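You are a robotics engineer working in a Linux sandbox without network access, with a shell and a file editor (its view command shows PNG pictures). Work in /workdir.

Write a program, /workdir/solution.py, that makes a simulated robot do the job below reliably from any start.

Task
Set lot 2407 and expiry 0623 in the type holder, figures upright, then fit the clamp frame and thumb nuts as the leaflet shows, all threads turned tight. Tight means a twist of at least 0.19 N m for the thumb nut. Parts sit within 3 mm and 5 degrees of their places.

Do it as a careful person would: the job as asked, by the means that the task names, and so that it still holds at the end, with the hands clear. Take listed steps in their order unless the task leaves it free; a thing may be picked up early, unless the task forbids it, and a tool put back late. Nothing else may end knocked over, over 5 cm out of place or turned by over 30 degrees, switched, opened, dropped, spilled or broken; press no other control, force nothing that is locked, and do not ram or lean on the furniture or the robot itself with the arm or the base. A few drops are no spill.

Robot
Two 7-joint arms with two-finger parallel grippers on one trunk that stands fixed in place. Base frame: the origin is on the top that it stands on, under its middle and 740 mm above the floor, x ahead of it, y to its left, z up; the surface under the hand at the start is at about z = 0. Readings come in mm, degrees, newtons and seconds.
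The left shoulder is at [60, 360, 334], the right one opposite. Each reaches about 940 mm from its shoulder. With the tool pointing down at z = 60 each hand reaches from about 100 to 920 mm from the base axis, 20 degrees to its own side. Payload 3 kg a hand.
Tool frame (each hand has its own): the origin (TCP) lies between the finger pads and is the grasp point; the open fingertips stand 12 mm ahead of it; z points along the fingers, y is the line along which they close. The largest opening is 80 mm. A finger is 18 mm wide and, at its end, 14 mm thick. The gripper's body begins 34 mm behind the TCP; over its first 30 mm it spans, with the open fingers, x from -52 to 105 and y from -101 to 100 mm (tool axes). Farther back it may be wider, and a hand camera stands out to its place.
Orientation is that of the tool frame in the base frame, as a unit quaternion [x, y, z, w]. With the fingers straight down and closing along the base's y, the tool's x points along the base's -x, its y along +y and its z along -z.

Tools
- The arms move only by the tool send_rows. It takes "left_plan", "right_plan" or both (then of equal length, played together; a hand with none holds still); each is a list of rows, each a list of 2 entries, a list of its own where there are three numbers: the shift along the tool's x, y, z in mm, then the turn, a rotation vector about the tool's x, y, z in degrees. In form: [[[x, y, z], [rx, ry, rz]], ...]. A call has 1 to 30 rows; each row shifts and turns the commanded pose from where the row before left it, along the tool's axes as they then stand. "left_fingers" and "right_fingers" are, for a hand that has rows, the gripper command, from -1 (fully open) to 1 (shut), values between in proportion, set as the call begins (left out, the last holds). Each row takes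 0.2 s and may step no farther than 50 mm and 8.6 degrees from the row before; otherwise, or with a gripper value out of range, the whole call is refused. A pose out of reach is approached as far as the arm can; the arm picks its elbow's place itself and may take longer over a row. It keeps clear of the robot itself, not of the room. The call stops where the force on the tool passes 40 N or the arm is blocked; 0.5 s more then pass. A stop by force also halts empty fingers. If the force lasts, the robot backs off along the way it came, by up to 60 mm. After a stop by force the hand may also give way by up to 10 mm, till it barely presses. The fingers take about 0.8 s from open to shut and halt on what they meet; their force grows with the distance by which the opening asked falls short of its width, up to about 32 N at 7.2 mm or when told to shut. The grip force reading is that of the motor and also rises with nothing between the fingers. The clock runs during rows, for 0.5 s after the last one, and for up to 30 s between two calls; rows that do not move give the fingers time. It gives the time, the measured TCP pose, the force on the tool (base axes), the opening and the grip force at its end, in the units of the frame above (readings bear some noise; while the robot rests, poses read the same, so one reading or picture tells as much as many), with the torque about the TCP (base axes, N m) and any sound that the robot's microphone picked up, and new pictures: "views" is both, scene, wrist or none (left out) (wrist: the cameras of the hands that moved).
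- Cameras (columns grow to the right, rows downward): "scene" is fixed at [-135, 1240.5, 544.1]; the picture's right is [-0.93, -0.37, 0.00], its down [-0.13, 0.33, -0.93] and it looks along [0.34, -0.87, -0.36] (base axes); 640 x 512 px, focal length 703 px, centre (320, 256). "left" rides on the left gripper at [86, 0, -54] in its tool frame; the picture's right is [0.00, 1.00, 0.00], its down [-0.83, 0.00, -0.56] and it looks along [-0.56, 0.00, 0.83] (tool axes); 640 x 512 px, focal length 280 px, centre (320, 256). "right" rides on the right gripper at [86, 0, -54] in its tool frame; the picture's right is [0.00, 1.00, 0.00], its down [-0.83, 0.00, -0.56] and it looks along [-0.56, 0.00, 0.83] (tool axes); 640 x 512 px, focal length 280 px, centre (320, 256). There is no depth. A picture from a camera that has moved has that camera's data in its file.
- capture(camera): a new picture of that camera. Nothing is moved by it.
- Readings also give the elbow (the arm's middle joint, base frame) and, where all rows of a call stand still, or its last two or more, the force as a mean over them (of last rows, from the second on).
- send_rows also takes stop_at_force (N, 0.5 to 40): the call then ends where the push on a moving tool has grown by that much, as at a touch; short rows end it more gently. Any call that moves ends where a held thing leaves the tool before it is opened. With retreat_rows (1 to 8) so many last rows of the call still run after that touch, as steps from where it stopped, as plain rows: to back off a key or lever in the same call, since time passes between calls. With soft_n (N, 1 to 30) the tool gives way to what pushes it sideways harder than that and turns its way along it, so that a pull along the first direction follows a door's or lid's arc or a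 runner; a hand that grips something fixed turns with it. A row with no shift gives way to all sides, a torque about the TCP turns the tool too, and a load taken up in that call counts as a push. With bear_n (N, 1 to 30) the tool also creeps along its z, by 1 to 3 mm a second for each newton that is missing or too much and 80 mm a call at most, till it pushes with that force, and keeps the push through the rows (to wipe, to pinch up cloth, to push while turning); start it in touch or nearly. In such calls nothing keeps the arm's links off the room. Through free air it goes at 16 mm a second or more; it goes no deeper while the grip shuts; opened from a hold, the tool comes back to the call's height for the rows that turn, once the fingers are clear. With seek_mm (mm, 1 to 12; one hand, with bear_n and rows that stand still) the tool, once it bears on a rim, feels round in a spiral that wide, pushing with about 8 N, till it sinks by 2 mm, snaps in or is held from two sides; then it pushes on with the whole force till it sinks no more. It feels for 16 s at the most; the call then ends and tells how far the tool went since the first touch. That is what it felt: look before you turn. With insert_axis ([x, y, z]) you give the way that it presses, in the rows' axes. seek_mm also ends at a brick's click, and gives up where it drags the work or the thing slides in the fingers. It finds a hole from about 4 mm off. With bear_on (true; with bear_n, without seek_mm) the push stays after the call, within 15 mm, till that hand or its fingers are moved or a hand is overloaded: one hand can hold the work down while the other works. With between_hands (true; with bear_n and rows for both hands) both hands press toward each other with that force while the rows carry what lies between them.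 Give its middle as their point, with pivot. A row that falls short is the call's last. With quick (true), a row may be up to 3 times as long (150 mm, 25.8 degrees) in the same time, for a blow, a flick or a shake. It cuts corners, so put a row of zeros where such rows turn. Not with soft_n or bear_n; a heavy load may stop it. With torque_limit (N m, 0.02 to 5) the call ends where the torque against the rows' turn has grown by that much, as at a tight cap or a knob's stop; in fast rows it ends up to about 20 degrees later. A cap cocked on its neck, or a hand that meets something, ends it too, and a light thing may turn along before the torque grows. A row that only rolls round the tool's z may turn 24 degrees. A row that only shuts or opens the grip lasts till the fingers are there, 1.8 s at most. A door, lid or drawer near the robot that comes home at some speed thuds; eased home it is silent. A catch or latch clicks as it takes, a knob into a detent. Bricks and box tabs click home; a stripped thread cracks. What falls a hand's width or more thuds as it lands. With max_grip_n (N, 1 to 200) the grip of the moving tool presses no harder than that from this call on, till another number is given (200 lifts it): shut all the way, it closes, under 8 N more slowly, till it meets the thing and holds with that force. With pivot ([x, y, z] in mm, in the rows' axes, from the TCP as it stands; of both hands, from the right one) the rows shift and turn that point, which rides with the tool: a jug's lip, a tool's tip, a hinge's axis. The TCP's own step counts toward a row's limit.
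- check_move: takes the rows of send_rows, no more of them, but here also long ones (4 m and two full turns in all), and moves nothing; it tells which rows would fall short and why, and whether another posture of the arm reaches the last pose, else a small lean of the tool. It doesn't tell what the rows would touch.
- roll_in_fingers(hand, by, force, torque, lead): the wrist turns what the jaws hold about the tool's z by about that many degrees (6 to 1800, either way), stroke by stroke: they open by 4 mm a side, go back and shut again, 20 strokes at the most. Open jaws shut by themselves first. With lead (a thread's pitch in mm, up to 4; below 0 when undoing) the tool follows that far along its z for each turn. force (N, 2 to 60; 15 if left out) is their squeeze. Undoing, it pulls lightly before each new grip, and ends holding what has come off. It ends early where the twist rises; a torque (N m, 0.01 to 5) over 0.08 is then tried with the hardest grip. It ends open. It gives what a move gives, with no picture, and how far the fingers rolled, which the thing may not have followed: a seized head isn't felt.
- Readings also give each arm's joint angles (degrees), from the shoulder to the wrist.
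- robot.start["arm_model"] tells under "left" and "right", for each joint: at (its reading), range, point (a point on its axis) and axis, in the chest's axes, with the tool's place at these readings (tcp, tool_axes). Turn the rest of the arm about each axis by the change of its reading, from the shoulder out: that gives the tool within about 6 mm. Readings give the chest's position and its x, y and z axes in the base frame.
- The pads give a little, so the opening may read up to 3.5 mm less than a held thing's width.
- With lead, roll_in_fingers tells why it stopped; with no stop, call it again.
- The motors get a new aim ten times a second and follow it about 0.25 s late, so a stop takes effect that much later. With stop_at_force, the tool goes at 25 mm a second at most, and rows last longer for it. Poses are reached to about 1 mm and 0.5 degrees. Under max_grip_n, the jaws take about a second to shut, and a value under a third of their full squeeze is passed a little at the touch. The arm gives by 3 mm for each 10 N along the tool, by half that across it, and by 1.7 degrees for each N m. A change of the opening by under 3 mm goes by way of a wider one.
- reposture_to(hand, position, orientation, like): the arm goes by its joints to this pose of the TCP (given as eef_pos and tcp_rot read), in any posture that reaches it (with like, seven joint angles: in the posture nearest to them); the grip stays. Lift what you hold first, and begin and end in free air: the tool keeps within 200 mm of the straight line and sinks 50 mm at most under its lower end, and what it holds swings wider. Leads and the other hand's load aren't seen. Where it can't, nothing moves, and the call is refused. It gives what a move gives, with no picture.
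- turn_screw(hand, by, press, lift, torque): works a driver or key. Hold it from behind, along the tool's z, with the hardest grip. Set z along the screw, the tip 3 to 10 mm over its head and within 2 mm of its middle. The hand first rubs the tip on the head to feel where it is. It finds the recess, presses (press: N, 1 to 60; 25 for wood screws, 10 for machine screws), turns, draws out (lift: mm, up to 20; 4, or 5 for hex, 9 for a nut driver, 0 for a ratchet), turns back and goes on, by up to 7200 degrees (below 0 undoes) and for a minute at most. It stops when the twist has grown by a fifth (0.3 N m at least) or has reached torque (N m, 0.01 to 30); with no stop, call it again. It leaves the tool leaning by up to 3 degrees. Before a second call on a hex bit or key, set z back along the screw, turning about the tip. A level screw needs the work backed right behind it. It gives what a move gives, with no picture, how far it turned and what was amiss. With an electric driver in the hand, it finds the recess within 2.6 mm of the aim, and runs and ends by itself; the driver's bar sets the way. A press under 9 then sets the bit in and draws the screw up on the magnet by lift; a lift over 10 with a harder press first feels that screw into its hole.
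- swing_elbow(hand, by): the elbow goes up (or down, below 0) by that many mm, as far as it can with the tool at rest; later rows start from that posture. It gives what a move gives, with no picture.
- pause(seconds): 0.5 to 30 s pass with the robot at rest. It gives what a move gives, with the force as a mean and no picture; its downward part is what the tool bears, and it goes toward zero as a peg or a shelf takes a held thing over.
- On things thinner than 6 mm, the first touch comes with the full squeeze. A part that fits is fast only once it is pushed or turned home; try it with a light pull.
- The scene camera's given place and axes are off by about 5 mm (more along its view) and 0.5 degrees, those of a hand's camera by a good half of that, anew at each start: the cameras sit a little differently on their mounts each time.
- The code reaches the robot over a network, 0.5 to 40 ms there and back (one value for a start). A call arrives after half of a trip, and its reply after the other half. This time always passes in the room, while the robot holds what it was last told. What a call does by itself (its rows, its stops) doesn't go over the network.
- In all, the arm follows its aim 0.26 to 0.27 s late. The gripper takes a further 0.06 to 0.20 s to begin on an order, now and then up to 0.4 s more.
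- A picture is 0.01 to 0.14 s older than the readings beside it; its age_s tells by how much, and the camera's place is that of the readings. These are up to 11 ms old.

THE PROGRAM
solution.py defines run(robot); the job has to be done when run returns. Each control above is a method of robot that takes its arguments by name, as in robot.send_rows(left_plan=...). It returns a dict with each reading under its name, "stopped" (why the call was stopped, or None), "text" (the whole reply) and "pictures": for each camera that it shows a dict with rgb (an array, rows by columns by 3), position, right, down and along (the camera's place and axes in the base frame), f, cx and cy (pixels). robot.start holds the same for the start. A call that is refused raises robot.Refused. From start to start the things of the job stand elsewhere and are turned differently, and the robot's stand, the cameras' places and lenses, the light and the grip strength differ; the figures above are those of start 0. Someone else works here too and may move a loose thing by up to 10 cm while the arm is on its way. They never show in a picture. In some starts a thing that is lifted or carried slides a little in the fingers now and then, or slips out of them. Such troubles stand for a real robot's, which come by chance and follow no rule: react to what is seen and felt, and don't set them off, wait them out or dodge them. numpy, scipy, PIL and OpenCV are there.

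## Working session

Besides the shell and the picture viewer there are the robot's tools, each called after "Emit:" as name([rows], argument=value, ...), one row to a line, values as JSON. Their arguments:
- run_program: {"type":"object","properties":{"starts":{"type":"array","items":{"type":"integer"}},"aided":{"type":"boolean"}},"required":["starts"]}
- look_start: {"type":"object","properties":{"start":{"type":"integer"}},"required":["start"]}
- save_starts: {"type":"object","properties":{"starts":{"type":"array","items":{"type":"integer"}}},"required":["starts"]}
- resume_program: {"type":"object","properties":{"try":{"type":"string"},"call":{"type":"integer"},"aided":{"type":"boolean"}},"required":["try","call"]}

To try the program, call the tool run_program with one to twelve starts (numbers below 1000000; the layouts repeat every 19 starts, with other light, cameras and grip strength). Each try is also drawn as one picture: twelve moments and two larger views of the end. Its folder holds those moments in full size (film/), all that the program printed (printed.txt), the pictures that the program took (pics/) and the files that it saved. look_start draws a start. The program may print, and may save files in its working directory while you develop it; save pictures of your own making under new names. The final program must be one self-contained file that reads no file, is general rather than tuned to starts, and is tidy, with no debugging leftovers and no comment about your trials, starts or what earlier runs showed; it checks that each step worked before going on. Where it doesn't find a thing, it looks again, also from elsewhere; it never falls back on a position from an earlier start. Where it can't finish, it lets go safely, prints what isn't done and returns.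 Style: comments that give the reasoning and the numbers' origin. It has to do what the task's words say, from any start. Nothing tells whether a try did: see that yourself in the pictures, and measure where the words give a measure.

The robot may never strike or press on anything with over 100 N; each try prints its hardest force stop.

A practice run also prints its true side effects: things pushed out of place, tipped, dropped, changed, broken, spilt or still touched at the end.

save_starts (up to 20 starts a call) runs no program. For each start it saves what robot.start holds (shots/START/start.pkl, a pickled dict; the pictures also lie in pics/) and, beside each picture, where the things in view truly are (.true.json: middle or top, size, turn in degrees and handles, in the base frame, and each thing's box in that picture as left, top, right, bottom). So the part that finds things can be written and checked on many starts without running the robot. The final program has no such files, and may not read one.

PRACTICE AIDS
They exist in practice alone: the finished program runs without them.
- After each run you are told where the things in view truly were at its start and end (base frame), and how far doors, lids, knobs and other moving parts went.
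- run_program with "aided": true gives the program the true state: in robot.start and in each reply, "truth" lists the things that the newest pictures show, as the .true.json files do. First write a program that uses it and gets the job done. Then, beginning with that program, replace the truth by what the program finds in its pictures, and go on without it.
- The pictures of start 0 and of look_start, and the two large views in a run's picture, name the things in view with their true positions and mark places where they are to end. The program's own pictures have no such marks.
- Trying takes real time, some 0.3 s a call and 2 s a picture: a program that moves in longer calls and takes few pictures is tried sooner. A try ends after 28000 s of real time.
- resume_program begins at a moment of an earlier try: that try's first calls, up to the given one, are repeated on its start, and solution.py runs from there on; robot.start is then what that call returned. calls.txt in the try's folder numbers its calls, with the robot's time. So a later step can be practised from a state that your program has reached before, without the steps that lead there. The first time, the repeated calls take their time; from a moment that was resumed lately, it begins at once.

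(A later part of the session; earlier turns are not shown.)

```bash
cd /workdir && cat src/60_rig.py src/70_grips.py
```

```text
# ---------------------------------------------------------------------------
# Moving the arms. One arm works at a time while the other is parked.
# ---------------------------------------------------------------------------

STILL = [[0, 0, 0], [0, 0, 0]]
TRAVEL_GAP = 18.0  # kept between a travelling hand or its load and the things on the table
TALL_GAP = 45.0  # from the leaflet and the wall, which the hand passes at speed


class Trouble(Exception):
    """A step did not work; the caller looks again and tries anew."""


class Rig:
    def __init__(self, robot, room):
        self.robot, self.reading = robot, robot.start
        self.room = room  # returns the boxes of everything on the table
        self.mounts = {hand: NOMINAL_MOUNT for hand in HANDS}
        # Rows add to the commanded pose, and the measured one scatters round that by 0.5 mm.
        # Correcting from the measured pose would double the scatter, so the commands are tallied.
        self.aims = {hand: self.pose(hand) for hand in HANDS}
        self.active = None
        self.load = None  # boxes of what the active hand holds, in its tool frame
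        self.shunned = []  # (hand, tool pose, gap to the robot's body) where the robot would not go
        self.random = np.random.default_rng(0)

    # Readings

    def pose(self, hand):
        return Pose(self.reading[f'{hand}_eef_pos'], Rotation.from_quat(self.reading[f'{hand}_tcp_rot']).as_matrix())

    def joints(self, hand):
        return np.array(self.reading[f'{hand}_joint angles'], float)

    def opening(self, hand):
        return float(self.reading[f'{hand}_finger_gap'])

    def call(self, control, arm, **arguments):
        """Runs a control that moves one arm; returns why it was stopped, or None."""
        try:
            self.reading = getattr(self.robot, control)(**arguments)
        except self.robot.Refused as refusal:
            raise Trouble(f'{control} was refused: {refusal}') from None
        self.aims[arm] = self.pose(arm)
        return self.reading['stopped']

    def expect(self, hand, aim):
        if aim.is_near(self.pose(hand), 3, 2):
            self.aims[hand] = aim

    # Straight moves

    def send(self, hand, rows, opening=None, **options):
        if opening is not None:
            options[f'{hand}_fingers'] = float(np.clip(1 - 2 * opening / OPEN, -1, 1))
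        aim = self.aims[hand]
        for shift, spin in rows:
            aim = aim @ Pose(shift, turn(spin))
        stopped = self.call('send_rows', hand, **{f'{hand}_plan': rows}, **options)
        if 'bear_n' in options:
            aim = Pose((*aim.p[:2], self.pose(hand).p[2]), aim.R)
        if not stopped and 'seek_mm' not in options:
            self.expect(hand, aim)
        return stopped

    @staticmethod
    def rows(start, goal, step, turn_step=6.0):
        """Equal rows that take the tool straight from start to goal."""
        shift, spin = goal.p - start.p, rotvec(start.R.T @ goal.R)
        n = max(1, int(np.ceil(max(norm(shift) / step, norm(spin) / turn_step))))
        return [[(shift @ start.R @ turn(spin * i / n) / n).tolist(), (spin / n).tolist()] for i in range(n)]

    def rows_through(self, start, goals):
        """One row to each of these poses in turn."""
        return [self.rows(a, b, np.inf, np.inf)[0] for a, b in zip([start] + goals, goals)]

    def line(self, hand, goal, step=20.0):
        """Moves straight to goal by `step` a row. After a push the tally can be off, so a miss is made good once."""
        for _ in range(2):
            rows = self.rows(self.aims[hand], goal, step)
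            for i in range(0, len(rows), 30):
                stopped = self.send(hand, rows[i:i + 30])
                if stopped:
                    raise Trouble(stopped)
            if norm(self.pose(hand).p - goal.p) < 3:
                return
            log('line missed', self.pose(hand).p - goal.p, self.reading['text'][-200:].replace('\n', ' '))
        raise self.shun(hand, goal)

    def feel(self, hand, goal, last, force):
        """Goes straight to goal, the last millimetres slowly and only till the push grows by `force`.

        A stop takes effect 0.25 s late: at 1.25 mm a row that is 1.5 mm, or 5 N more.
        Returns whether it met something.
        """
        way = self.aims[hand].p - goal.p
        if norm(way) > last + 2:
            self.line(hand, goal.shifted(last * unit(way)), 8)
        rows = self.rows(self.aims[hand], goal, 1.25)
        return any(self.send(hand, rows[i:i + 30], stop_at_force=force) for i in range(0, len(rows), 30))

    def can_follow(self, hand, goals):
        """Asks the robot whether it can follow straight lines through these poses."""
        rows = self.rows_through(self.pose(hand), goals)
        return 'fall short' not in self.robot.check_move(**{f'{hand}_plan': rows})['text']

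    def check_way(self, hand, goals):
        if not self.can_follow(hand, goals):
            raise self.shun(hand, goals[-1])

    def shun(self, hand, pose):
        """Keeps later plans away from a pose, and from equally tight ones near it. Returns the trouble to raise."""
        q = postures(hand, pose)
        gap = self_gap(hand, q[abs(q - self.joints(hand)).max(1).argsort()[:1]], PARKED).min(initial=np.inf)
        self.shunned.append((hand, pose, gap if gap < SELF_GAP_SURE + 5 else 0))
        log('SHUN', hand, pose.p, round(pose.yaw), pose.R[:, 2], self.joints(hand).round(), round(gap))
        return Trouble(f'the {hand} arm does not get there')

    def set_fingers(self, hand, opening, **options):
        # Still rows give the fingers their 0.8 s for the full stroke and up to 0.4 s to begin.
        rows = 3 + int(abs(opening - self.opening(hand)) / 20)
        return self.send(hand, [STILL] * rows, opening, **options)

    def photograph(self, hand):
        """A picture with the arm at rest, so that it belongs to the pose read beside it."""
        self.send(hand, [STILL] * 2, views='wrist')
        return View(self.reading['pictures'][hand], hand, self.pose(hand), self.opening(hand), self.mounts)

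    # Choosing postures

    def outline(self, opening):
        """The gripper with whatever it holds."""
        return Boxes.join([hand_boxes(opening)] + ([self.load] if self.load else []))

    def posture_for(self, hand, poses, near=None):
        """(cost, joints) of the best posture at the first pose that leads on through the others."""
        needed = SELF_GAP
        for (arm, bad, gap), pose in product(self.shunned, poses):
            if arm == hand and pose.is_near(bad, 3.5, 8):
                return None
            if norm(pose.p - bad.p) < 15:
                needed = max(needed, gap + 1.5)
        if min(map(foot_gap, poses)) < needed:
            return None
        room, onward, q = self.room(), None, None
        for pose in reversed(poses):
            later, q = q, postures(hand, pose)
            if not len(q):
                return None
            q = q[np.argsort(strain(q))[:90]]
            gap = self_gap(hand, q, PARKED)
            cost = strain(q) + (np.maximum(SELF_GAP_EASY - gap, 0) / 17) ** 2 + 1.5 * np.maximum(SELF_GAP_SURE - gap, 0)
            if onward is not None:
                change = abs(q[:, None] - later).max(-1)
                cost = cost + np.where(change < 35, onward + (change / 25) ** 2, np.inf).min(1)
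            keep = (gap > needed) & (link_gap(hand, q, room) > 8) & np.isfinite(cost)
            if not keep.any():
                return None
            q, onward = q[keep], cost[keep]
        cost = onward / len(poses)
        if near is not None:
            cost = cost + abs(q - near) @ vec(1, 1, 1, 1, 1, 1, 0.4) / 500
        return cost.min(), q[cost.argmin()]

    def effort(self, hand, poses):
        """Like posture_for, but counting the way there from where the arms are now."""
        found = self.posture_for(hand, poses, self.joints(hand) if hand == self.active else PARKED)
        return found and (found[0] + 0.4 * (hand != self.active), found[1])

    # Travelling by the joints

    def sweep_is_clear(self, hand, room, q0, q1, to_anywhere=False):
        """Whether the joints can go straight from q0 to q1. A tight spot is put up with if it is where
        the sweep begins, or where it has to end."""
        rough = forward(hand, np.linspace(q0, q1, 7))[2]
        q = np.linspace(q0, q1, 3 + int(norm(np.diff(rough, axis=0), axis=-1).max(1).sum() / 20))  # every 20 mm
        p, R, _ = forward(hand, q)
        along = unit(p[-1] - p[0])
        nearest = p[0] + np.clip((p - p[0]) @ along, 0, norm(p[-1] - p[0]))[:, None] * along
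        # reposture_to takes a way of its own once the tool strays 200 mm or sinks 50 mm.
        if norm(p - nearest, axis=1).max() > 160 or p[:, 2].min() < min(p[0, 2], p[-1, 2]) - 35:
            return False
        outline, tall = self.outline(self.opening(hand)), room.above(150)
        for gaps, wanted in ((outline.gap(p, R, room), TRAVEL_GAP), (link_gap(hand, q, room), TRAVEL_GAP),
                             (outline.gap(p, R, tall, TALL_GAP), TALL_GAP), (link_gap(hand, q, tall), TALL_GAP),
                             (self_gap(hand, q, self.joints(other_hand(hand))), 40.0)):
            if gaps.min() < min(wanted, gaps[0] - 1, np.inf if to_anywhere else gaps[-1] - 1):
                return False
        return True

    def open_air(self, hand, q0, q1, spread):
        """A random posture, roughly between two others, with the hand well over the table."""
        share, pull = self.random.random((2, 60, 1))
        q = q0 + share * (q1 - q0)
        q[:, :6] += pull * (RAISED[:6] - q[:, :6])
        q = np.clip(q + self.random.normal(0, spread, q.shape), JOINT_LOW + 10, JOINT_HIGH - 10)
        p = forward(hand, q)[0]
        return q[(abs(p - (330, 0, 380)) < (200, 600, 260)).all(1).argmax()]

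    def route(self, hand, start, goal):
        """Postures that lead from start to goal. Trees of clear sweeps grow from both ends till they meet."""
        clear = partial(self.sweep_is_clear, hand, self.room())
        trees = [[start]], [[goal]]  # a tree is a list of ways from its root
        way = [start, goal] if clear(start, goal) else None
        for attempt in range(600):
            if way:
                break
            mine, theirs = trees[attempt % 2], trees[1 - attempt % 2]
            target = self.open_air(hand, start, goal, min(3 + attempt / 4, 45))
            stem = min(mine, key=lambda known: norm(known[-1] - target))
            steps = (stem[-1] + share * (target - stem[-1]) for share in (1, 0.4, 0.12))
            q = next((q for q in steps if clear(stem[-1], q, to_anywhere=True)), None)
            if q is not None:
                mine.append(stem + [q])
                for other in sorted(theirs, key=lambda known: norm(known[-1] - q))[:3]:
                    if not way and clear(q, other[-1]):
                        way = (mine[-1] + other[::-1])[::(1, -1)[attempt % 2]]
        if not way:
            raise self.shun(hand, Pose(*forward(hand, goal)[:2]))
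        stops = [0]
        while stops[-1] < len(way) - 1:  # leave out what isn't needed
            stops.append(next(i for i in range(len(way) - 1, 0, -1) if i == stops[-1] + 1 or clear(way[stops[-1]], way[i])))
        return [way[i] for i in stops[1:]]

    def travel(self, hand, goal, parking=False):
        """Takes an arm to a posture, after parking the other arm."""
        if self.active not in (None, hand):
            self.travel(self.active, PARKED, parking=True)
        self.active = hand
        for q in self.route(hand, self.joints(hand), goal):
            self.hop(hand, q)
        if parking:
            self.active = None

    def hop(self, hand, q, splits=3):
        """One sweep of the joints. A refused sweep is halved, till a straight line is much the same."""
        p, R, _ = forward(hand, q)
        try:
            stopped = self.call('reposture_to', hand, hand=hand, position=p.tolist(),
                                orientation=Rotation.from_matrix(R).as_quat().tolist(), like=q.tolist())
            self.expect(hand, Pose(p, R))
        except Trouble:
            if not Pose(p, R).is_near(self.pose(hand), 90, 45):
                if not splits:
                    raise self.shun(hand, Pose(p, R)) from None
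                self.hop(hand, (self.joints(hand) + q) / 2, splits - 1)
                return self.hop(hand, q, splits - 1)
            self.check_way(hand, [Pose(p, R)])
            return self.line(hand, Pose(p, R), 30)
        if stopped:
            raise Trouble(stopped)

    def withdraw(self):
        """From the start poses, which may be just over the leaflet: up and back, then park."""
        for hand in HANDS:
            start = self.pose(hand)
            self.line(hand, Pose((start.p[0] - 40, start.p[1], max(start.p[2], 340) + 60), start.R), 40)
        for hand in HANDS:
            self.travel(hand, PARKED, parking=True)

    def rise(self, hand, height):
        """Up, till all of the gripper and its load is at that height; aslant where an arm's foot is in the way."""
        start = self.aims[hand]
        lift = height - self.outline(self.opening(hand)).at(start).corners()[:, 2].min()
        if lift > 1:
            away = unit((start.p - SHOULDER * (1, -np.sign(start.p[1]), 1)) * (1, 1, 0))
            goals = [start.shifted(lift * (Z + slant * away)) for slant in (0, 0.3, 0.7)]
            self.line(hand, next((goal for goal in goals if self.can_follow(hand, [goal])), goals[0]), 12)

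    # Looking

    def look(self, target, distance, wish, hands=HANDS, opening=OPEN):
        """Photographs a point from the reachable camera pose that best suits wish(yaw, lean, sight).

        wish gives a cost, or None to rule the pose out. Returns None where there is no such pose.
        """
        room, options = self.room(), []
        for yaw, lean in product(range(-180, 180, 15), (-20, -10, 0, 10, 20, 34, 45)):
            camera = Pose((0, 0, 0), down(yaw, lean)) @ NOMINAL_MOUNT
            sight = camera.R[:, 2]
            cost = wish(yaw, lean, sight)
            if cost is not None:
                options.append((cost, Pose(target - distance * sight - camera.p, down(yaw, lean))))
        options.sort(key=lambda option: option[0])
        gaps = hand_boxes(opening).gap(np.array([o.p for _, o in options]), np.array([o.R for _, o in options]), room)
        found = []
        for (cost, pose), gap in zip(options, gaps):
            if len(found) >= 8 or found and cost > min(f[0] for f in found):
                break
            if gap > TRAVEL_GAP:
                efforts = [(self.effort(hand, [pose]), hand) for hand in hands]
                found += [(cost + e[0], hand, e[1]) for e, hand in efforts if e]
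        for _, hand, q in sorted(found, key=lambda f: f[0])[:4]:
            try:
                self.travel(hand, q)
                if abs(self.opening(hand) - opening) > 3:
                    self.set_fingers(hand, opening)
                return self.photograph(hand)
            except Trouble:
                continue
        return None


def facing(yaw_wanted, lean_wanted):
    """A wish for Rig.look: this way of holding the hand, or the nearest that can be had."""
    return lambda yaw, lean, sight: abs(wrap(yaw - yaw_wanted)) / 25 + abs(lean - lean_wanted) / 12


# ---------------------------------------------------------------------------
# Ways to hold a part.
# ---------------------------------------------------------------------------

# Pairs of opposite faces: a pose midway between them with y across, their half sizes along that
# pose's x and z, their distance, and how far down its z the fingers may go. The first pair is
# the one by which the part is fitted. Across a type's head they must stay off its shoulders.
FACES = {
    'type': [(flat_pose(0, 0, 19, 90), vec(7, 7), 16.0, -5.5), (flat_pose(0, 0, 15, 0), vec(8, 11), 14.0, -np.inf),
             (flat_pose(0, 0, 7, 90), vec(7, 5), 22.0, -np.inf), (Pose((0, 0, 14), rot(0, 90)), vec(8, 7), 28.0, -np.inf)],
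    'nut': [(flat_pose(0, 0, 12.5, yaw), vec(0.5, 5.5), 26.0, -np.inf) for yaw in range(0, 180, 15)],
    'frame': [(flat_pose(0, 0, 4, 90), vec(7, 4), 36.0, -np.inf)],
}
PAD_MIDDLE, PAD_HALF = vec(0, 0, 3), 8.0  # the pads are 18 mm square; their outermost millimetre is not relied on
FINGER_EDGES = np.array([(s * FINGER_HALF_WIDTH, 0, z) for s in (-1, 1) for z in np.linspace(FINGERTIP, -16, 15)]
                        + [(s * FINGER_HALF_WIDTH, 0, FINGERTIP) for s in np.linspace(-1, 1, 11)])
# The hand may lean while it fits a part, to keep off the leaflet or an arm's foot.
FITTING_LEANS = {'type': (0, -15, 15, -30, 30), 'nut': (0, -15, 15), 'frame': (0, -15, 15)}
FLOOR_GAP = 1.5  # between the gripper and what a part rests on


class Grip:
    def __init__(self, tool, centre, width, cost, give=4.5):
        self.tool = tool  # the tool's pose in the part's frame
        self.centre = centre  # the point between the gripped faces, likewise
        self.width, self.cost = width, cost
        self.give = give  # how much less the opening may read; the pads give by up to 3.5 mm


def grips(kind, poses, purpose):
    """Grips that suit a part resting in each of these poses, for 'fitting' or for 'moving' it."""
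    return grips_by_gravity(kind, tuple(tuple(pose.R[2].round(3)) for pose in poses), purpose)


@lru_cache(maxsize=None)
def grips_by_gravity(kind, ups, purpose):
    """All that counts of a pose is which way is up in the part's own frame."""
    ups, found = np.array(ups), []
    floors = (SHAPES[kind].corners() @ ups.T).min(0)
    offsets = np.array([(x, 0, z) for x in np.arange(-14, 14.1, 1) for z in np.arange(-14, 14.1, 0.5)])
    for face, half, width, lowest in FACES[kind][:1] if (kind, purpose) == ('type', 'fitting') else FACES[kind]:
        up, corners = ups @ face.R, hand_boxes(width + 16).corners()
        spots = np.array(list(product(np.linspace(-1, 1, 7), (0,), np.linspace(-1, 1, 7)))) * (half[0], 0, half[1])
        for yaw, lean in product((0, 180), FITTING_LEANS[kind] if purpose == 'fitting' else range(-180, 180, 5)):
            R = down(yaw, lean)
            slant = np.degrees(np.arccos(np.clip(-up @ R[:, 2], -1, 1))).max()
            if slant > 63 or abs(up[:, 1]).max() > 0.14:
                continue  # the hand comes from above, and the fingers close level
            tcp = offsets - R @ PAD_MIDDLE
            edges = tcp[:, None] + FINGER_EDGES @ R.T
            covered = (abs(spots @ R - (offsets @ R)[:, None]) < PAD_HALF).all(-1).mean(1)
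            good = ((covered > 0.25) & ((edges[..., 2] >= lowest) | (abs(edges[..., 0]) > half[0] + 3)).all(1)
                    & (face(tcp) @ ups.T + (corners @ R.T @ up.T).min(0) >= floors + FLOOR_GAP).all(1))
            merit = np.where(good, np.minimum(covered / 0.7, 1) - 0.03 * norm(offsets, axis=1), -np.inf)
            if good.any():
                cost = 2 * (1 - merit.max()) + slant / (12 if purpose == 'fitting' else 40)
                found.append(Grip(face @ Pose(tcp[merit.argmax()], R), face.p, width, cost))
    return sorted(found, key=lambda grip: grip.cost)


def rough_grips(part):
    """Ways just to get a part between the pads, however it lies: also askew, or with the pads' corners."""
    outline = NUT_OUTLINE if part.kind == 'nut' else SHAPES[part.kind].corners()
    yaws, stations, found = range(0, 360, 10), (0,), []
    if part.kind == 'frame':  # across it, anywhere along its length
        yaws, stations = heading(part.pose.R[:, 1]) + vec(0, 180), range(-120, 121, 20)
    for yaw, lean, station in product(yaws, range(-60, 61, 10), stations):
        R, centre = down(yaw, lean), MIDDLES[part.kind] + station * Y
        across = (outline - centre) @ part.pose.R.T @ R[:, 1]
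        for x, z in product((0, -6, 6), (0, 4, 7.5, 10)):
            tcp = part.pose(centre) - R @ (PAD_MIDDLE + (x, -(across.max() + across.min()) / 2, z))
            cost = (np.hypot(x, z) + np.ptp(across)) / 4 + (abs(lean) + abs(station)) / 30
            found.append(Grip(part.pose.inverse() @ Pose(tcp, R), centre, np.ptp(across) + 2, cost, np.ptp(across) - 3))
    return sorted(found, key=lambda grip: grip.cost)


class Rest:
    """A way to put a part down: it is let go tipped by a rotation vector, and rocks from there into `pose`."""

    def __init__(self, kind, R, tip=0 * X):
        self.pose, self.cost = resting(SHAPES[kind], R, MIDDLES[kind]), norm(tip) / 15
        tipped, corners = Pose((0, 0, 0), turn(tip)) @ self.pose, SHAPES[kind].corners()
        edge = corners[tipped(corners)[:, 2].argmin()]
        self.let_go = tipped.shifted(self.pose(edge) * (1, 1, 0) - tipped(edge))


def rests(kind, R, *tips):
    return [Rest(kind, R)] + [Rest(kind, R, s * tip) for tip in tips for s in (-1, 1)]


# Near the table the hand can only swing through about 85 degrees, so parts are let go a little
# short of upright. A type would topple beyond 28 degrees about x or 40 about y, a nut beyond 31.
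UPRIGHT = {'type': rests('type', np.eye(3), 10 * X, 19 * X, 20 * Y, 30 * Y),
           'nut': rests('nut', np.eye(3), 10 * X, 20 * X),
           'frame': rests('frame', np.eye(3))}
# The halfway house for a part that is upside down.
ON_ITS_SIDE = {'type': [rest for spin, tip in ((90 * X, 25 * X), (102 * Y, 15 * Y)) for s in (-1, 1)
                        for rest in rests('type', turn(s * spin), tip)],
               'nut': rests('nut', rot(0, 90), 16 * X),
               'frame': []}
```

```bash
cd /workdir && cat src/80_job.py
```

```text
# ---------------------------------------------------------------------------
# Looking round, and taking parts up and putting them down.
# ---------------------------------------------------------------------------

STAND_OFF = 55.0  # from here the camera sees a part whole, ahead of the fingertips
CARRY_HEIGHT = STUD_TOP + TRAVEL_GAP + 6  # of a carried part's underside

# Places to photograph, as (x, y, lean of the hand); the right hand takes their mirror images.
OVERVIEW = ((480, 380, 15), (480, 110, 15), (225, 70, 34), (260, 330, 34))
OUTSKIRTS = ((540, 500, 20), (330, 540, 34), (150, 540, 34), (110, 140, 25), (380, 130, 34))


def backed(pose, by):
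    return pose @ Pose((0, 0, -by))


def rolled(pose, degrees):
    return pose @ Pose((0, 0, 0), rot(2, degrees))


def screwed(tool, pivot, angles):
    """The poses of a tool that follows a nut clockwise down its thread, about the vertical through `pivot`."""
    return [flat_pose(*pivot[:2], -PITCH * a / 360, -a) @ tool.shifted(-pivot * (1, 1, 0)) for a in angles]


def way_in(tool, goal, stroke):
    return screwed(tool, goal.p, range(0, stroke + 1, 24))


class Berth:
    """Where a part is to be fitted: in one of the goal poses, with room to turn it there by `stroke`."""

    def __init__(self, rig, kind, goals, stroke=0):
        self.rig, self.goals, self.stroke = rig, goals, stroke
        self.known = {}
        efforts = ((hand, grip, self.effort(hand, grip)) for hand in HANDS for grip in grips(kind, goals[:1], 'fitting'))
        self.ways = sorted(((grip.cost + e[0], hand, grip, e[1]) for hand, grip, e in efforts if e), key=lambda way: way[0])
        self.least_cost = self.ways[0][0] if self.ways else np.inf

    def effort(self, hand, grip):
        """(cost, goal) of the best goal that a hand can reach with this grip, or None."""
        found = []
        for goal in self.goals:
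            tool = goal @ grip.tool
            key = hand, tuple((12 * tool.R).round().flat)
                self.known[key] = self.rig.posture_for(hand, [tool.shifted(45 * Z)] + way_in(tool, goal, self.stroke))
            if self.known[key]:
                found.append((self.known[key][0], goal))
        return min(found, key=lambda f: f[0], default=None)


class Worker:
    def __init__(self, robot):
        self.scene = Scene()
        self.rig = Rig(robot, self.scene.room)
        self.held = None  # the part in the fingers
        self.grip = None  # how it was taken
        self.inside = None  # its pose in the tool frame
        self.scene_of_work = None  # where to look first after a trouble
        self.searches = 0
        self.missed = []  # tool poses at which the fingers did not get hold of a part

    @property
    def hand(self):
        return self.rig.active

    # Finding things

    def look(self, target, distance, wish, hands=HANDS):
        view = self.rig.look(target, distance, wish, hands)
        return [view] if view else []

    def photograph(self):
        return self.scene.prepare(self.rig.photograph(self.hand))

    def overview(self):
        """Pictures of the whole table, each time from other places. At 285 mm a pixel is a millimetre."""
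        places, shift = (OVERVIEW, OUTSKIRTS)[self.searches % 2], (0, 45, -45)[self.searches // 2 % 3]
        self.searches += 1
        views = []
        for hand in sorted(HANDS, key=lambda hand: hand != self.hand):
            for x, y, lean in places:
                views += self.look(vec(x, SIDE[hand] * y + shift, 0), 285, facing(shift, lean), (hand,))
        return views

    def search(self):
        self.scene.update([self.scene.prepare(view) for view in self.overview()])

    def review(self, place):
        """Looks at a place from two sides, from far enough to take in 150 mm round it."""
        views = self.look(place, 230, lambda yaw, lean, sight: abs(lean - 25) / 12)
        for first in views[:1]:
            views += self.look(place, 200, lambda yaw, lean, sight: abs(angle_between(sight, first.camera.R[:, 2]) - 35) / 8 + abs(lean - 10) / 20)
        self.scene.update([self.scene.prepare(view) for view in views])

    # Planning

    @staticmethod
    def room_for(tool, grip, room, openings):
        """(opening, cost) of the widest of these openings with which the hand can come in to a pose."""
        way = [backed(tool, d) for d in (0, 10, 25, 40, STAND_OFF)]
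        for cost, extra in enumerate(openings):
            gaps = hand_boxes(grip.width + extra).gap(np.array([w.p for w in way]), np.array([w.R for w in way]), room)
            if gaps.min() > FLOOR_GAP - 0.6:
                return grip.width + extra, 0.7 * cost
        return None

    def pick_options(self, part, candidates, pose=None, hands=HANDS, enough=6):
        """(cost, hand, grip, opening, joints at the stand-off) for the grips that can be taken, best first."""
        pose, room, options = pose or part.pose, self.scene.room(part), []
        if part.kind == 'type':  # the fingers have to get past its wider foot too
            room = Boxes.join([room, TYPE.at(pose)])
        for grip in candidates:
            if len(options) >= enough and grip.cost > min(o[0] for o in options) - 1:
                break
            tool = pose @ grip.tool
            fits = foot_gap(tool) > SELF_GAP and self.room_for(tool, grip, room, (16, 10, 6))
            misses = sum(tool.is_near(missed, 8, 10) for missed in self.missed)
            for hand in hands if fits and misses < 3 else ():
                effort = self.rig.effort(hand, [backed(tool, STAND_OFF), tool])
                if effort:
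                    options.append((grip.cost + fits[1] + effort[0] + 2 * misses, hand, grip, fits[0], effort[1]))
        return sorted(options, key=lambda option: option[0])

    def plan_fitting(self, part, berth, pose=None):
        """The best way to pick a part up, where it is or from a given pose, and fit it with the same grip.

        Its cost leaves out what any way into that berth would cost.
        """
        pose, plans = pose or part.pose, []
        candidates = grips(part.kind, [pose, berth.goals[0]], 'fitting') if pose.R[2, 2] > UPRIGHT_COSINE else []
        for hand in HANDS:
            usable = [grip for grip in candidates if berth.effort(hand, grip)]
            for cost, _, grip, opening, q in self.pick_options(part, usable, pose, (hand,), 4):
                effort, goal = berth.effort(hand, grip)
                plans.append((cost + effort - berth.least_cost, hand, grip, opening, q, goal))
        return min(plans, key=lambda plan: plan[0], default=None)

    def plan_moving(self, part, berth):
        """The best way to pick a part up and put it down upright on a free spot, ready for its berth if it has one.

        Failing that, it is laid where it can be stood up from: on its side, or just as it lies now.
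        """
        spots = self.scene.free_spots(part, berth.goals[0].p if berth else part.middle)
        for choice in (UPRIGHT[part.kind], [] if part.upright else ON_ITS_SIDE[part.kind] + [Rest(part.kind, part.pose.R)]):
            best = None
            for rest in choice:
                if choice is UPRIGHT[part.kind]:
                    sequel = berth and partial(self.plan_fitting, part, berth)
                else:
                    sequel = partial(self.plan_righting, part, self.righting_grips(part.kind, rest.pose))
                options = self.pick_options(part, grips(part.kind, [part.pose, rest.let_go], 'moving'))
                for cost, hand, grip, opening, q in options[:6]:
                    budget = best[0] - rest.cost - cost if best else np.inf
                    place = self.plan_putting(part, hand, grip, rest, spots, sequel, budget)
                    if place:
                        best = (rest.cost + cost + place[0], hand, grip, opening, q, place[1], rest)
            if best:
                return best
        return None

    def plan_righting(self, part, candidates, pose):
        return next(iter(self.pick_options(part, candidates, pose, enough=1)), None)

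    @staticmethod
    def righting_grips(kind, pose):
        found = [grip for rest in UPRIGHT[kind] for grip in grips(kind, [pose, rest.let_go], 'moving')]
        return sorted(found, key=lambda grip: grip.cost)[:4]

    def plan_putting(self, part, hand, grip, rest, spots, sequel, budget):
        """(cost, pose) of the best spot and heading at which a hand can put a part down, if that is within budget.

        sequel(pose) plans the step after. It has to exist, and counts as far as it is awkward.
        """
        room, best = self.scene.room(part), None
        standing = room.above(1)
        for spot_cost, spot in spots:
            places = []
            for place in (flat_pose(*spot, yaw) for yaw in range(0, 360, 30) if spot_cost < budget - 0.5):
                goal = place @ rest.let_go
                tool = goal @ grip.tool
                found = (SHAPES[part.kind].gap(goal.p[None], goal.R[None], standing)[0] > 10
                         and self.room_for(tool, grip, room, (16,))
                         and self.rig.posture_for(hand, [backed(tool, STAND_OFF), tool]))
                if found:
                    places.append((spot_cost + found[0], place))
            for cost, place in sorted(places, key=lambda p: p[0]):
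                after = cost < budget and (sequel(place @ rest.pose) if sequel else (0,))
                if after and cost + max(after[0] - 2.5, 0) < budget:
                    budget = cost + max(after[0] - 2.5, 0)
                    best = budget, place
        return best

    def plan_salvaging(self, part):
        """Like plan_moving, for a part that is cornered or leans on something: any hold, and down as it falls."""
        scene, up = self.scene, part.pose.R[:, 2]
        # A frame on its edge topples beyond 13 degrees.
        rest = Rest(part.kind, part.pose.R, 18 * np.cross(up, Z) * (part.kind == 'frame'))
        spots = [(cost, spot) for cost, spot in scene.free_spots(part, part.middle)
                 if part.kind == 'frame' or np.diff(scene.crowding(part, np.array([spot, part.middle])))[0] > 0.3]
        for option in self.pick_options(part, rough_grips(part)) if spots else ():
            place = self.plan_putting(part, *option[1:3], rest, spots, None, np.inf)
            if place:
                return *option, place[1], rest
        return None

    # Handling

    def take(self, part, hand, grip, opening, q):
        self.scene_of_work = part.middle
        self.rig.travel(hand, q)
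        self.rig.set_fingers(hand, opening)
        if not part.placed:  # a nut on its stud cannot have strayed
            self.take_aim(part)
        self.close_on(part, grip, opening)

    def take_aim(self, part):
        """A last look from close by: someone may have moved the part meanwhile."""
        scene, view, figure, planned = self.scene, self.photograph(), part.figure, part.pose
        if not scene.confirm(part, [view]):
            scene.parts.remove(part)
            raise Trouble(f'the {part.kind} is not where it was')
        if part.kind == 'type' and scene.read(part, [view]):
            reversed_ = part.pose.R[:, 0] @ planned.R[:, 0] < 0
            if figure is not None and (part.figure != figure or reversed_ and figure != '0'):
                raise Trouble('the figure reads differently from close by')
            if reversed_:
                part.pose, part.figure = part.pose @ HALF_TURN, figure

    def close_on(self, part, grip, opening):
        rig, scene, hand, tool = self.rig, self.scene, self.hand, part.pose @ grip.tool
        rig.check_way(hand, [tool])
        if rig.feel(hand, tool, 18, 6) and norm(rig.pose(hand).p - tool.p) > 3:
            scene.parts.remove(part)
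            self.missed.append(tool)
            raise Trouble('the fingers met something on their way in')
        rig.send(hand, [STILL] * 6, 0)
        log('gripped', rig.opening(hand), rig.reading[f'{hand}_grasp_force'], tool.inverse()(rig.pose(hand).p))
        scene.parts.remove(part)
        self.grip = grip
        if not self.grip_is_true():
            self.missed.append(tool)
            rig.set_fingers(hand, opening)
            raise Trouble(f'the fingers did not close on the {part.kind} as they should')
        # The pads square the part up and centre it between them; along them it stays where it was.
        inside = grip.tool.inverse()
        error = (rig.pose(hand).inverse() @ part.pose)(grip.centre) - inside(grip.centre)
        self.hold(part, inside.shifted(error * (1, 0, 1)))

    def pick(self, part, *how):
        self.take(part, *how)
        self.rig.rise(self.hand, CARRY_HEIGHT)
        self.check_grip()

    def hold(self, part, inside):
        self.held, self.inside = part, inside
        self.rig.load = SHAPES[part.kind].at(inside)

    def grip_is_true(self):
        return -self.grip.give < self.rig.opening(self.hand) - self.grip.width < 1.5

    def check_grip(self):
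        if not self.grip_is_true():
            raise Trouble(f'the {self.held.kind} has slipped')

    def carry(self, goal, aside=0, stroke=0):
        """Takes the held part to over a goal pose, in a posture that lets the hand go down and turn there."""
        rig, tool = self.rig, goal @ self.inside.inverse()
        lowest = rig.outline(rig.opening(self.hand)).at(tool).corners()[:, 2].min()
        way = [tool.shifted(aside + (CARRY_HEIGHT - lowest) * Z)] + way_in(tool, goal, stroke)
        found = rig.posture_for(self.hand, way, rig.joints(self.hand))
        if not found:
            raise Trouble('the place is out of reach')
        rig.travel(self.hand, found[1])
        rig.check_way(self.hand, way[1:])

    def inspect(self):
        """Looks how far the held part has slid or swivelled between the pads. False if it can't be made out."""
        view = self.photograph()
        fits = [self.scene.refine(self.held.kind, [view], view.tool @ self.inside,
                                  leeway((3, 0.3, 3), (0.1, swivel, 0.1), view.tool.R), reaches=reaches + (3, 2, 1, 0.7))
                for swivel, reaches in ((0.1, ()), (0.1, (8, 5)), (4, (8, 5)))]
        # A bolder fit has to be plainly better.
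        quality, pose = max(fits, key=lambda fit: fit[0] - 0.04 * fits.index(fit))
        seen = view.tool.inverse() @ pose
        log('in hand', vec(*[f[0] for f in fits]), seen(self.grip.centre) - self.inside(self.grip.centre), rotvec(seen.R @ self.inside.R.T), self.rig.opening(self.hand))
        if quality > GOOD_FIT[self.held.kind]:
            self.hold(self.held, seen)
        return quality > GOOD_FIT[self.held.kind]

    def is_down(self, goal, slack):
        """Whether the held part is at its goal pose, or no more than `slack` above it."""
        offset = goal.inverse()((self.rig.pose(self.hand) @ self.inside).p)
        log('   offset', offset)
        return offset[2] < slack and norm(offset[:2]) < 6

    def release(self, pose):
        """Lets the held part go, taking it to be at this pose, and backs off."""
        rig, part = self.rig, self.held
        rig.set_fingers(self.hand, max(self.grip.width, rig.opening(self.hand)) + 10)
        self.held = rig.load = None
        part.pose = pose
        self.scene.parts.append(part)
        self.scene_of_work = part.middle
        rig.line(self.hand, backed(rig.aims[self.hand], STAND_OFF), 10)

    def put_down(self, goal, comes_to_rest):
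        rig, part = self.rig, self.held
        self.carry(goal)
        unsure = 0 if self.inspect() else 15
        tool = goal @ self.inside.inverse()
        rig.line(self.hand, tool.shifted(35 * Z), 12)
        rig.feel(self.hand, tool.shifted(-4 * Z), 12 + unsure, 3)
        self.release(comes_to_rest)
        view = self.photograph()
        if not self.scene.confirm(part, [view]):
            raise Trouble(f'the {part.kind} is not as it was put down')
        if part.kind == 'type':
            self.scene.read(part, [view])

    def move(self, part, plan, budget=np.inf):
        """Carries out a plan to put a part elsewhere, if there is one within budget."""
        log('move plan', part.kind, part.figure, part.middle, part.pose.R[:, 2], plan and (round(plan[0], 1), plan[1], round(plan[2].width), 'ROUGH' * (plan[2].give != 4.5), plan[5].p, [round(angle_between((p @ plan[2].tool).R[:, 2], -Z)) for p in (part.pose, plan[5] @ plan[6].let_go)], round(angle_between(plan[6].let_go.R[:, 2], Z))))
        if not plan or plan[0] > budget:
            return False
        self.pick(part, *plan[1:5])
        place, rest = plan[5:]
        part.outings += 1
        self.put_down(place @ rest.let_go, place @ rest.pose)
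        return True

    def bring_out(self, parts, berth):
        """Gets one of these parts upright and into the open, or a step nearer to that."""
        def distance(other):
            return min(norm(other.middle - part.middle) for part in parts)

        neighbours = [other for other in self.scene.loose() if other not in parts and other.kind != 'frame' and distance(other) < 120]
        for group, bound_for in ((parts, berth), (sorted(neighbours, key=distance), None)):
            if (any(self.move(part, self.plan_moving(part, bound_for)) for part in group)
                    or any(self.move(part, self.plan_salvaging(part)) for part in group)):
                return
        self.rig.shunned.clear()
        self.missed.clear()
        self.scene_of_work = parts[0].middle
        raise Trouble(f'there is no way to take hold of the {parts[0].kind}')

    def get_clear(self):
        """Leaves the working hand empty and up in the air."""
        rig, part = self.rig, self.held
        if self.hand is None:
            return
        if part and part.placed:  # a nut on its thread must not be pulled
            self.release(part.pose)
        elif part and rig.opening(self.hand) < 4:
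            self.held = rig.load = None
            self.scene_of_work = rig.pose(self.hand).p * (1, 1, 0)
        rig.rise(self.hand, CARRY_HEIGHT)
        if self.held:
            rest = Rest(part.kind, part.pose.R)
            spots = self.scene.free_spots(part, rig.pose(self.hand).p)
            place = self.plan_putting(part, self.hand, self.grip, rest, spots, None, np.inf)
            goal = place[1] @ rest.pose if place else part.pose
            self.put_down(goal, goal)

    def recover(self):
        """After a trouble: gets clear and looks what has become of things. Further troubles may come of it."""
        for _ in range(3):
            try:
                self.get_clear()
                if self.scene_of_work is not None:
                    self.review(self.scene_of_work)
                return
            except Trouble as trouble:
                log('TROUBLE in recovery:', trouble)
                continue
```

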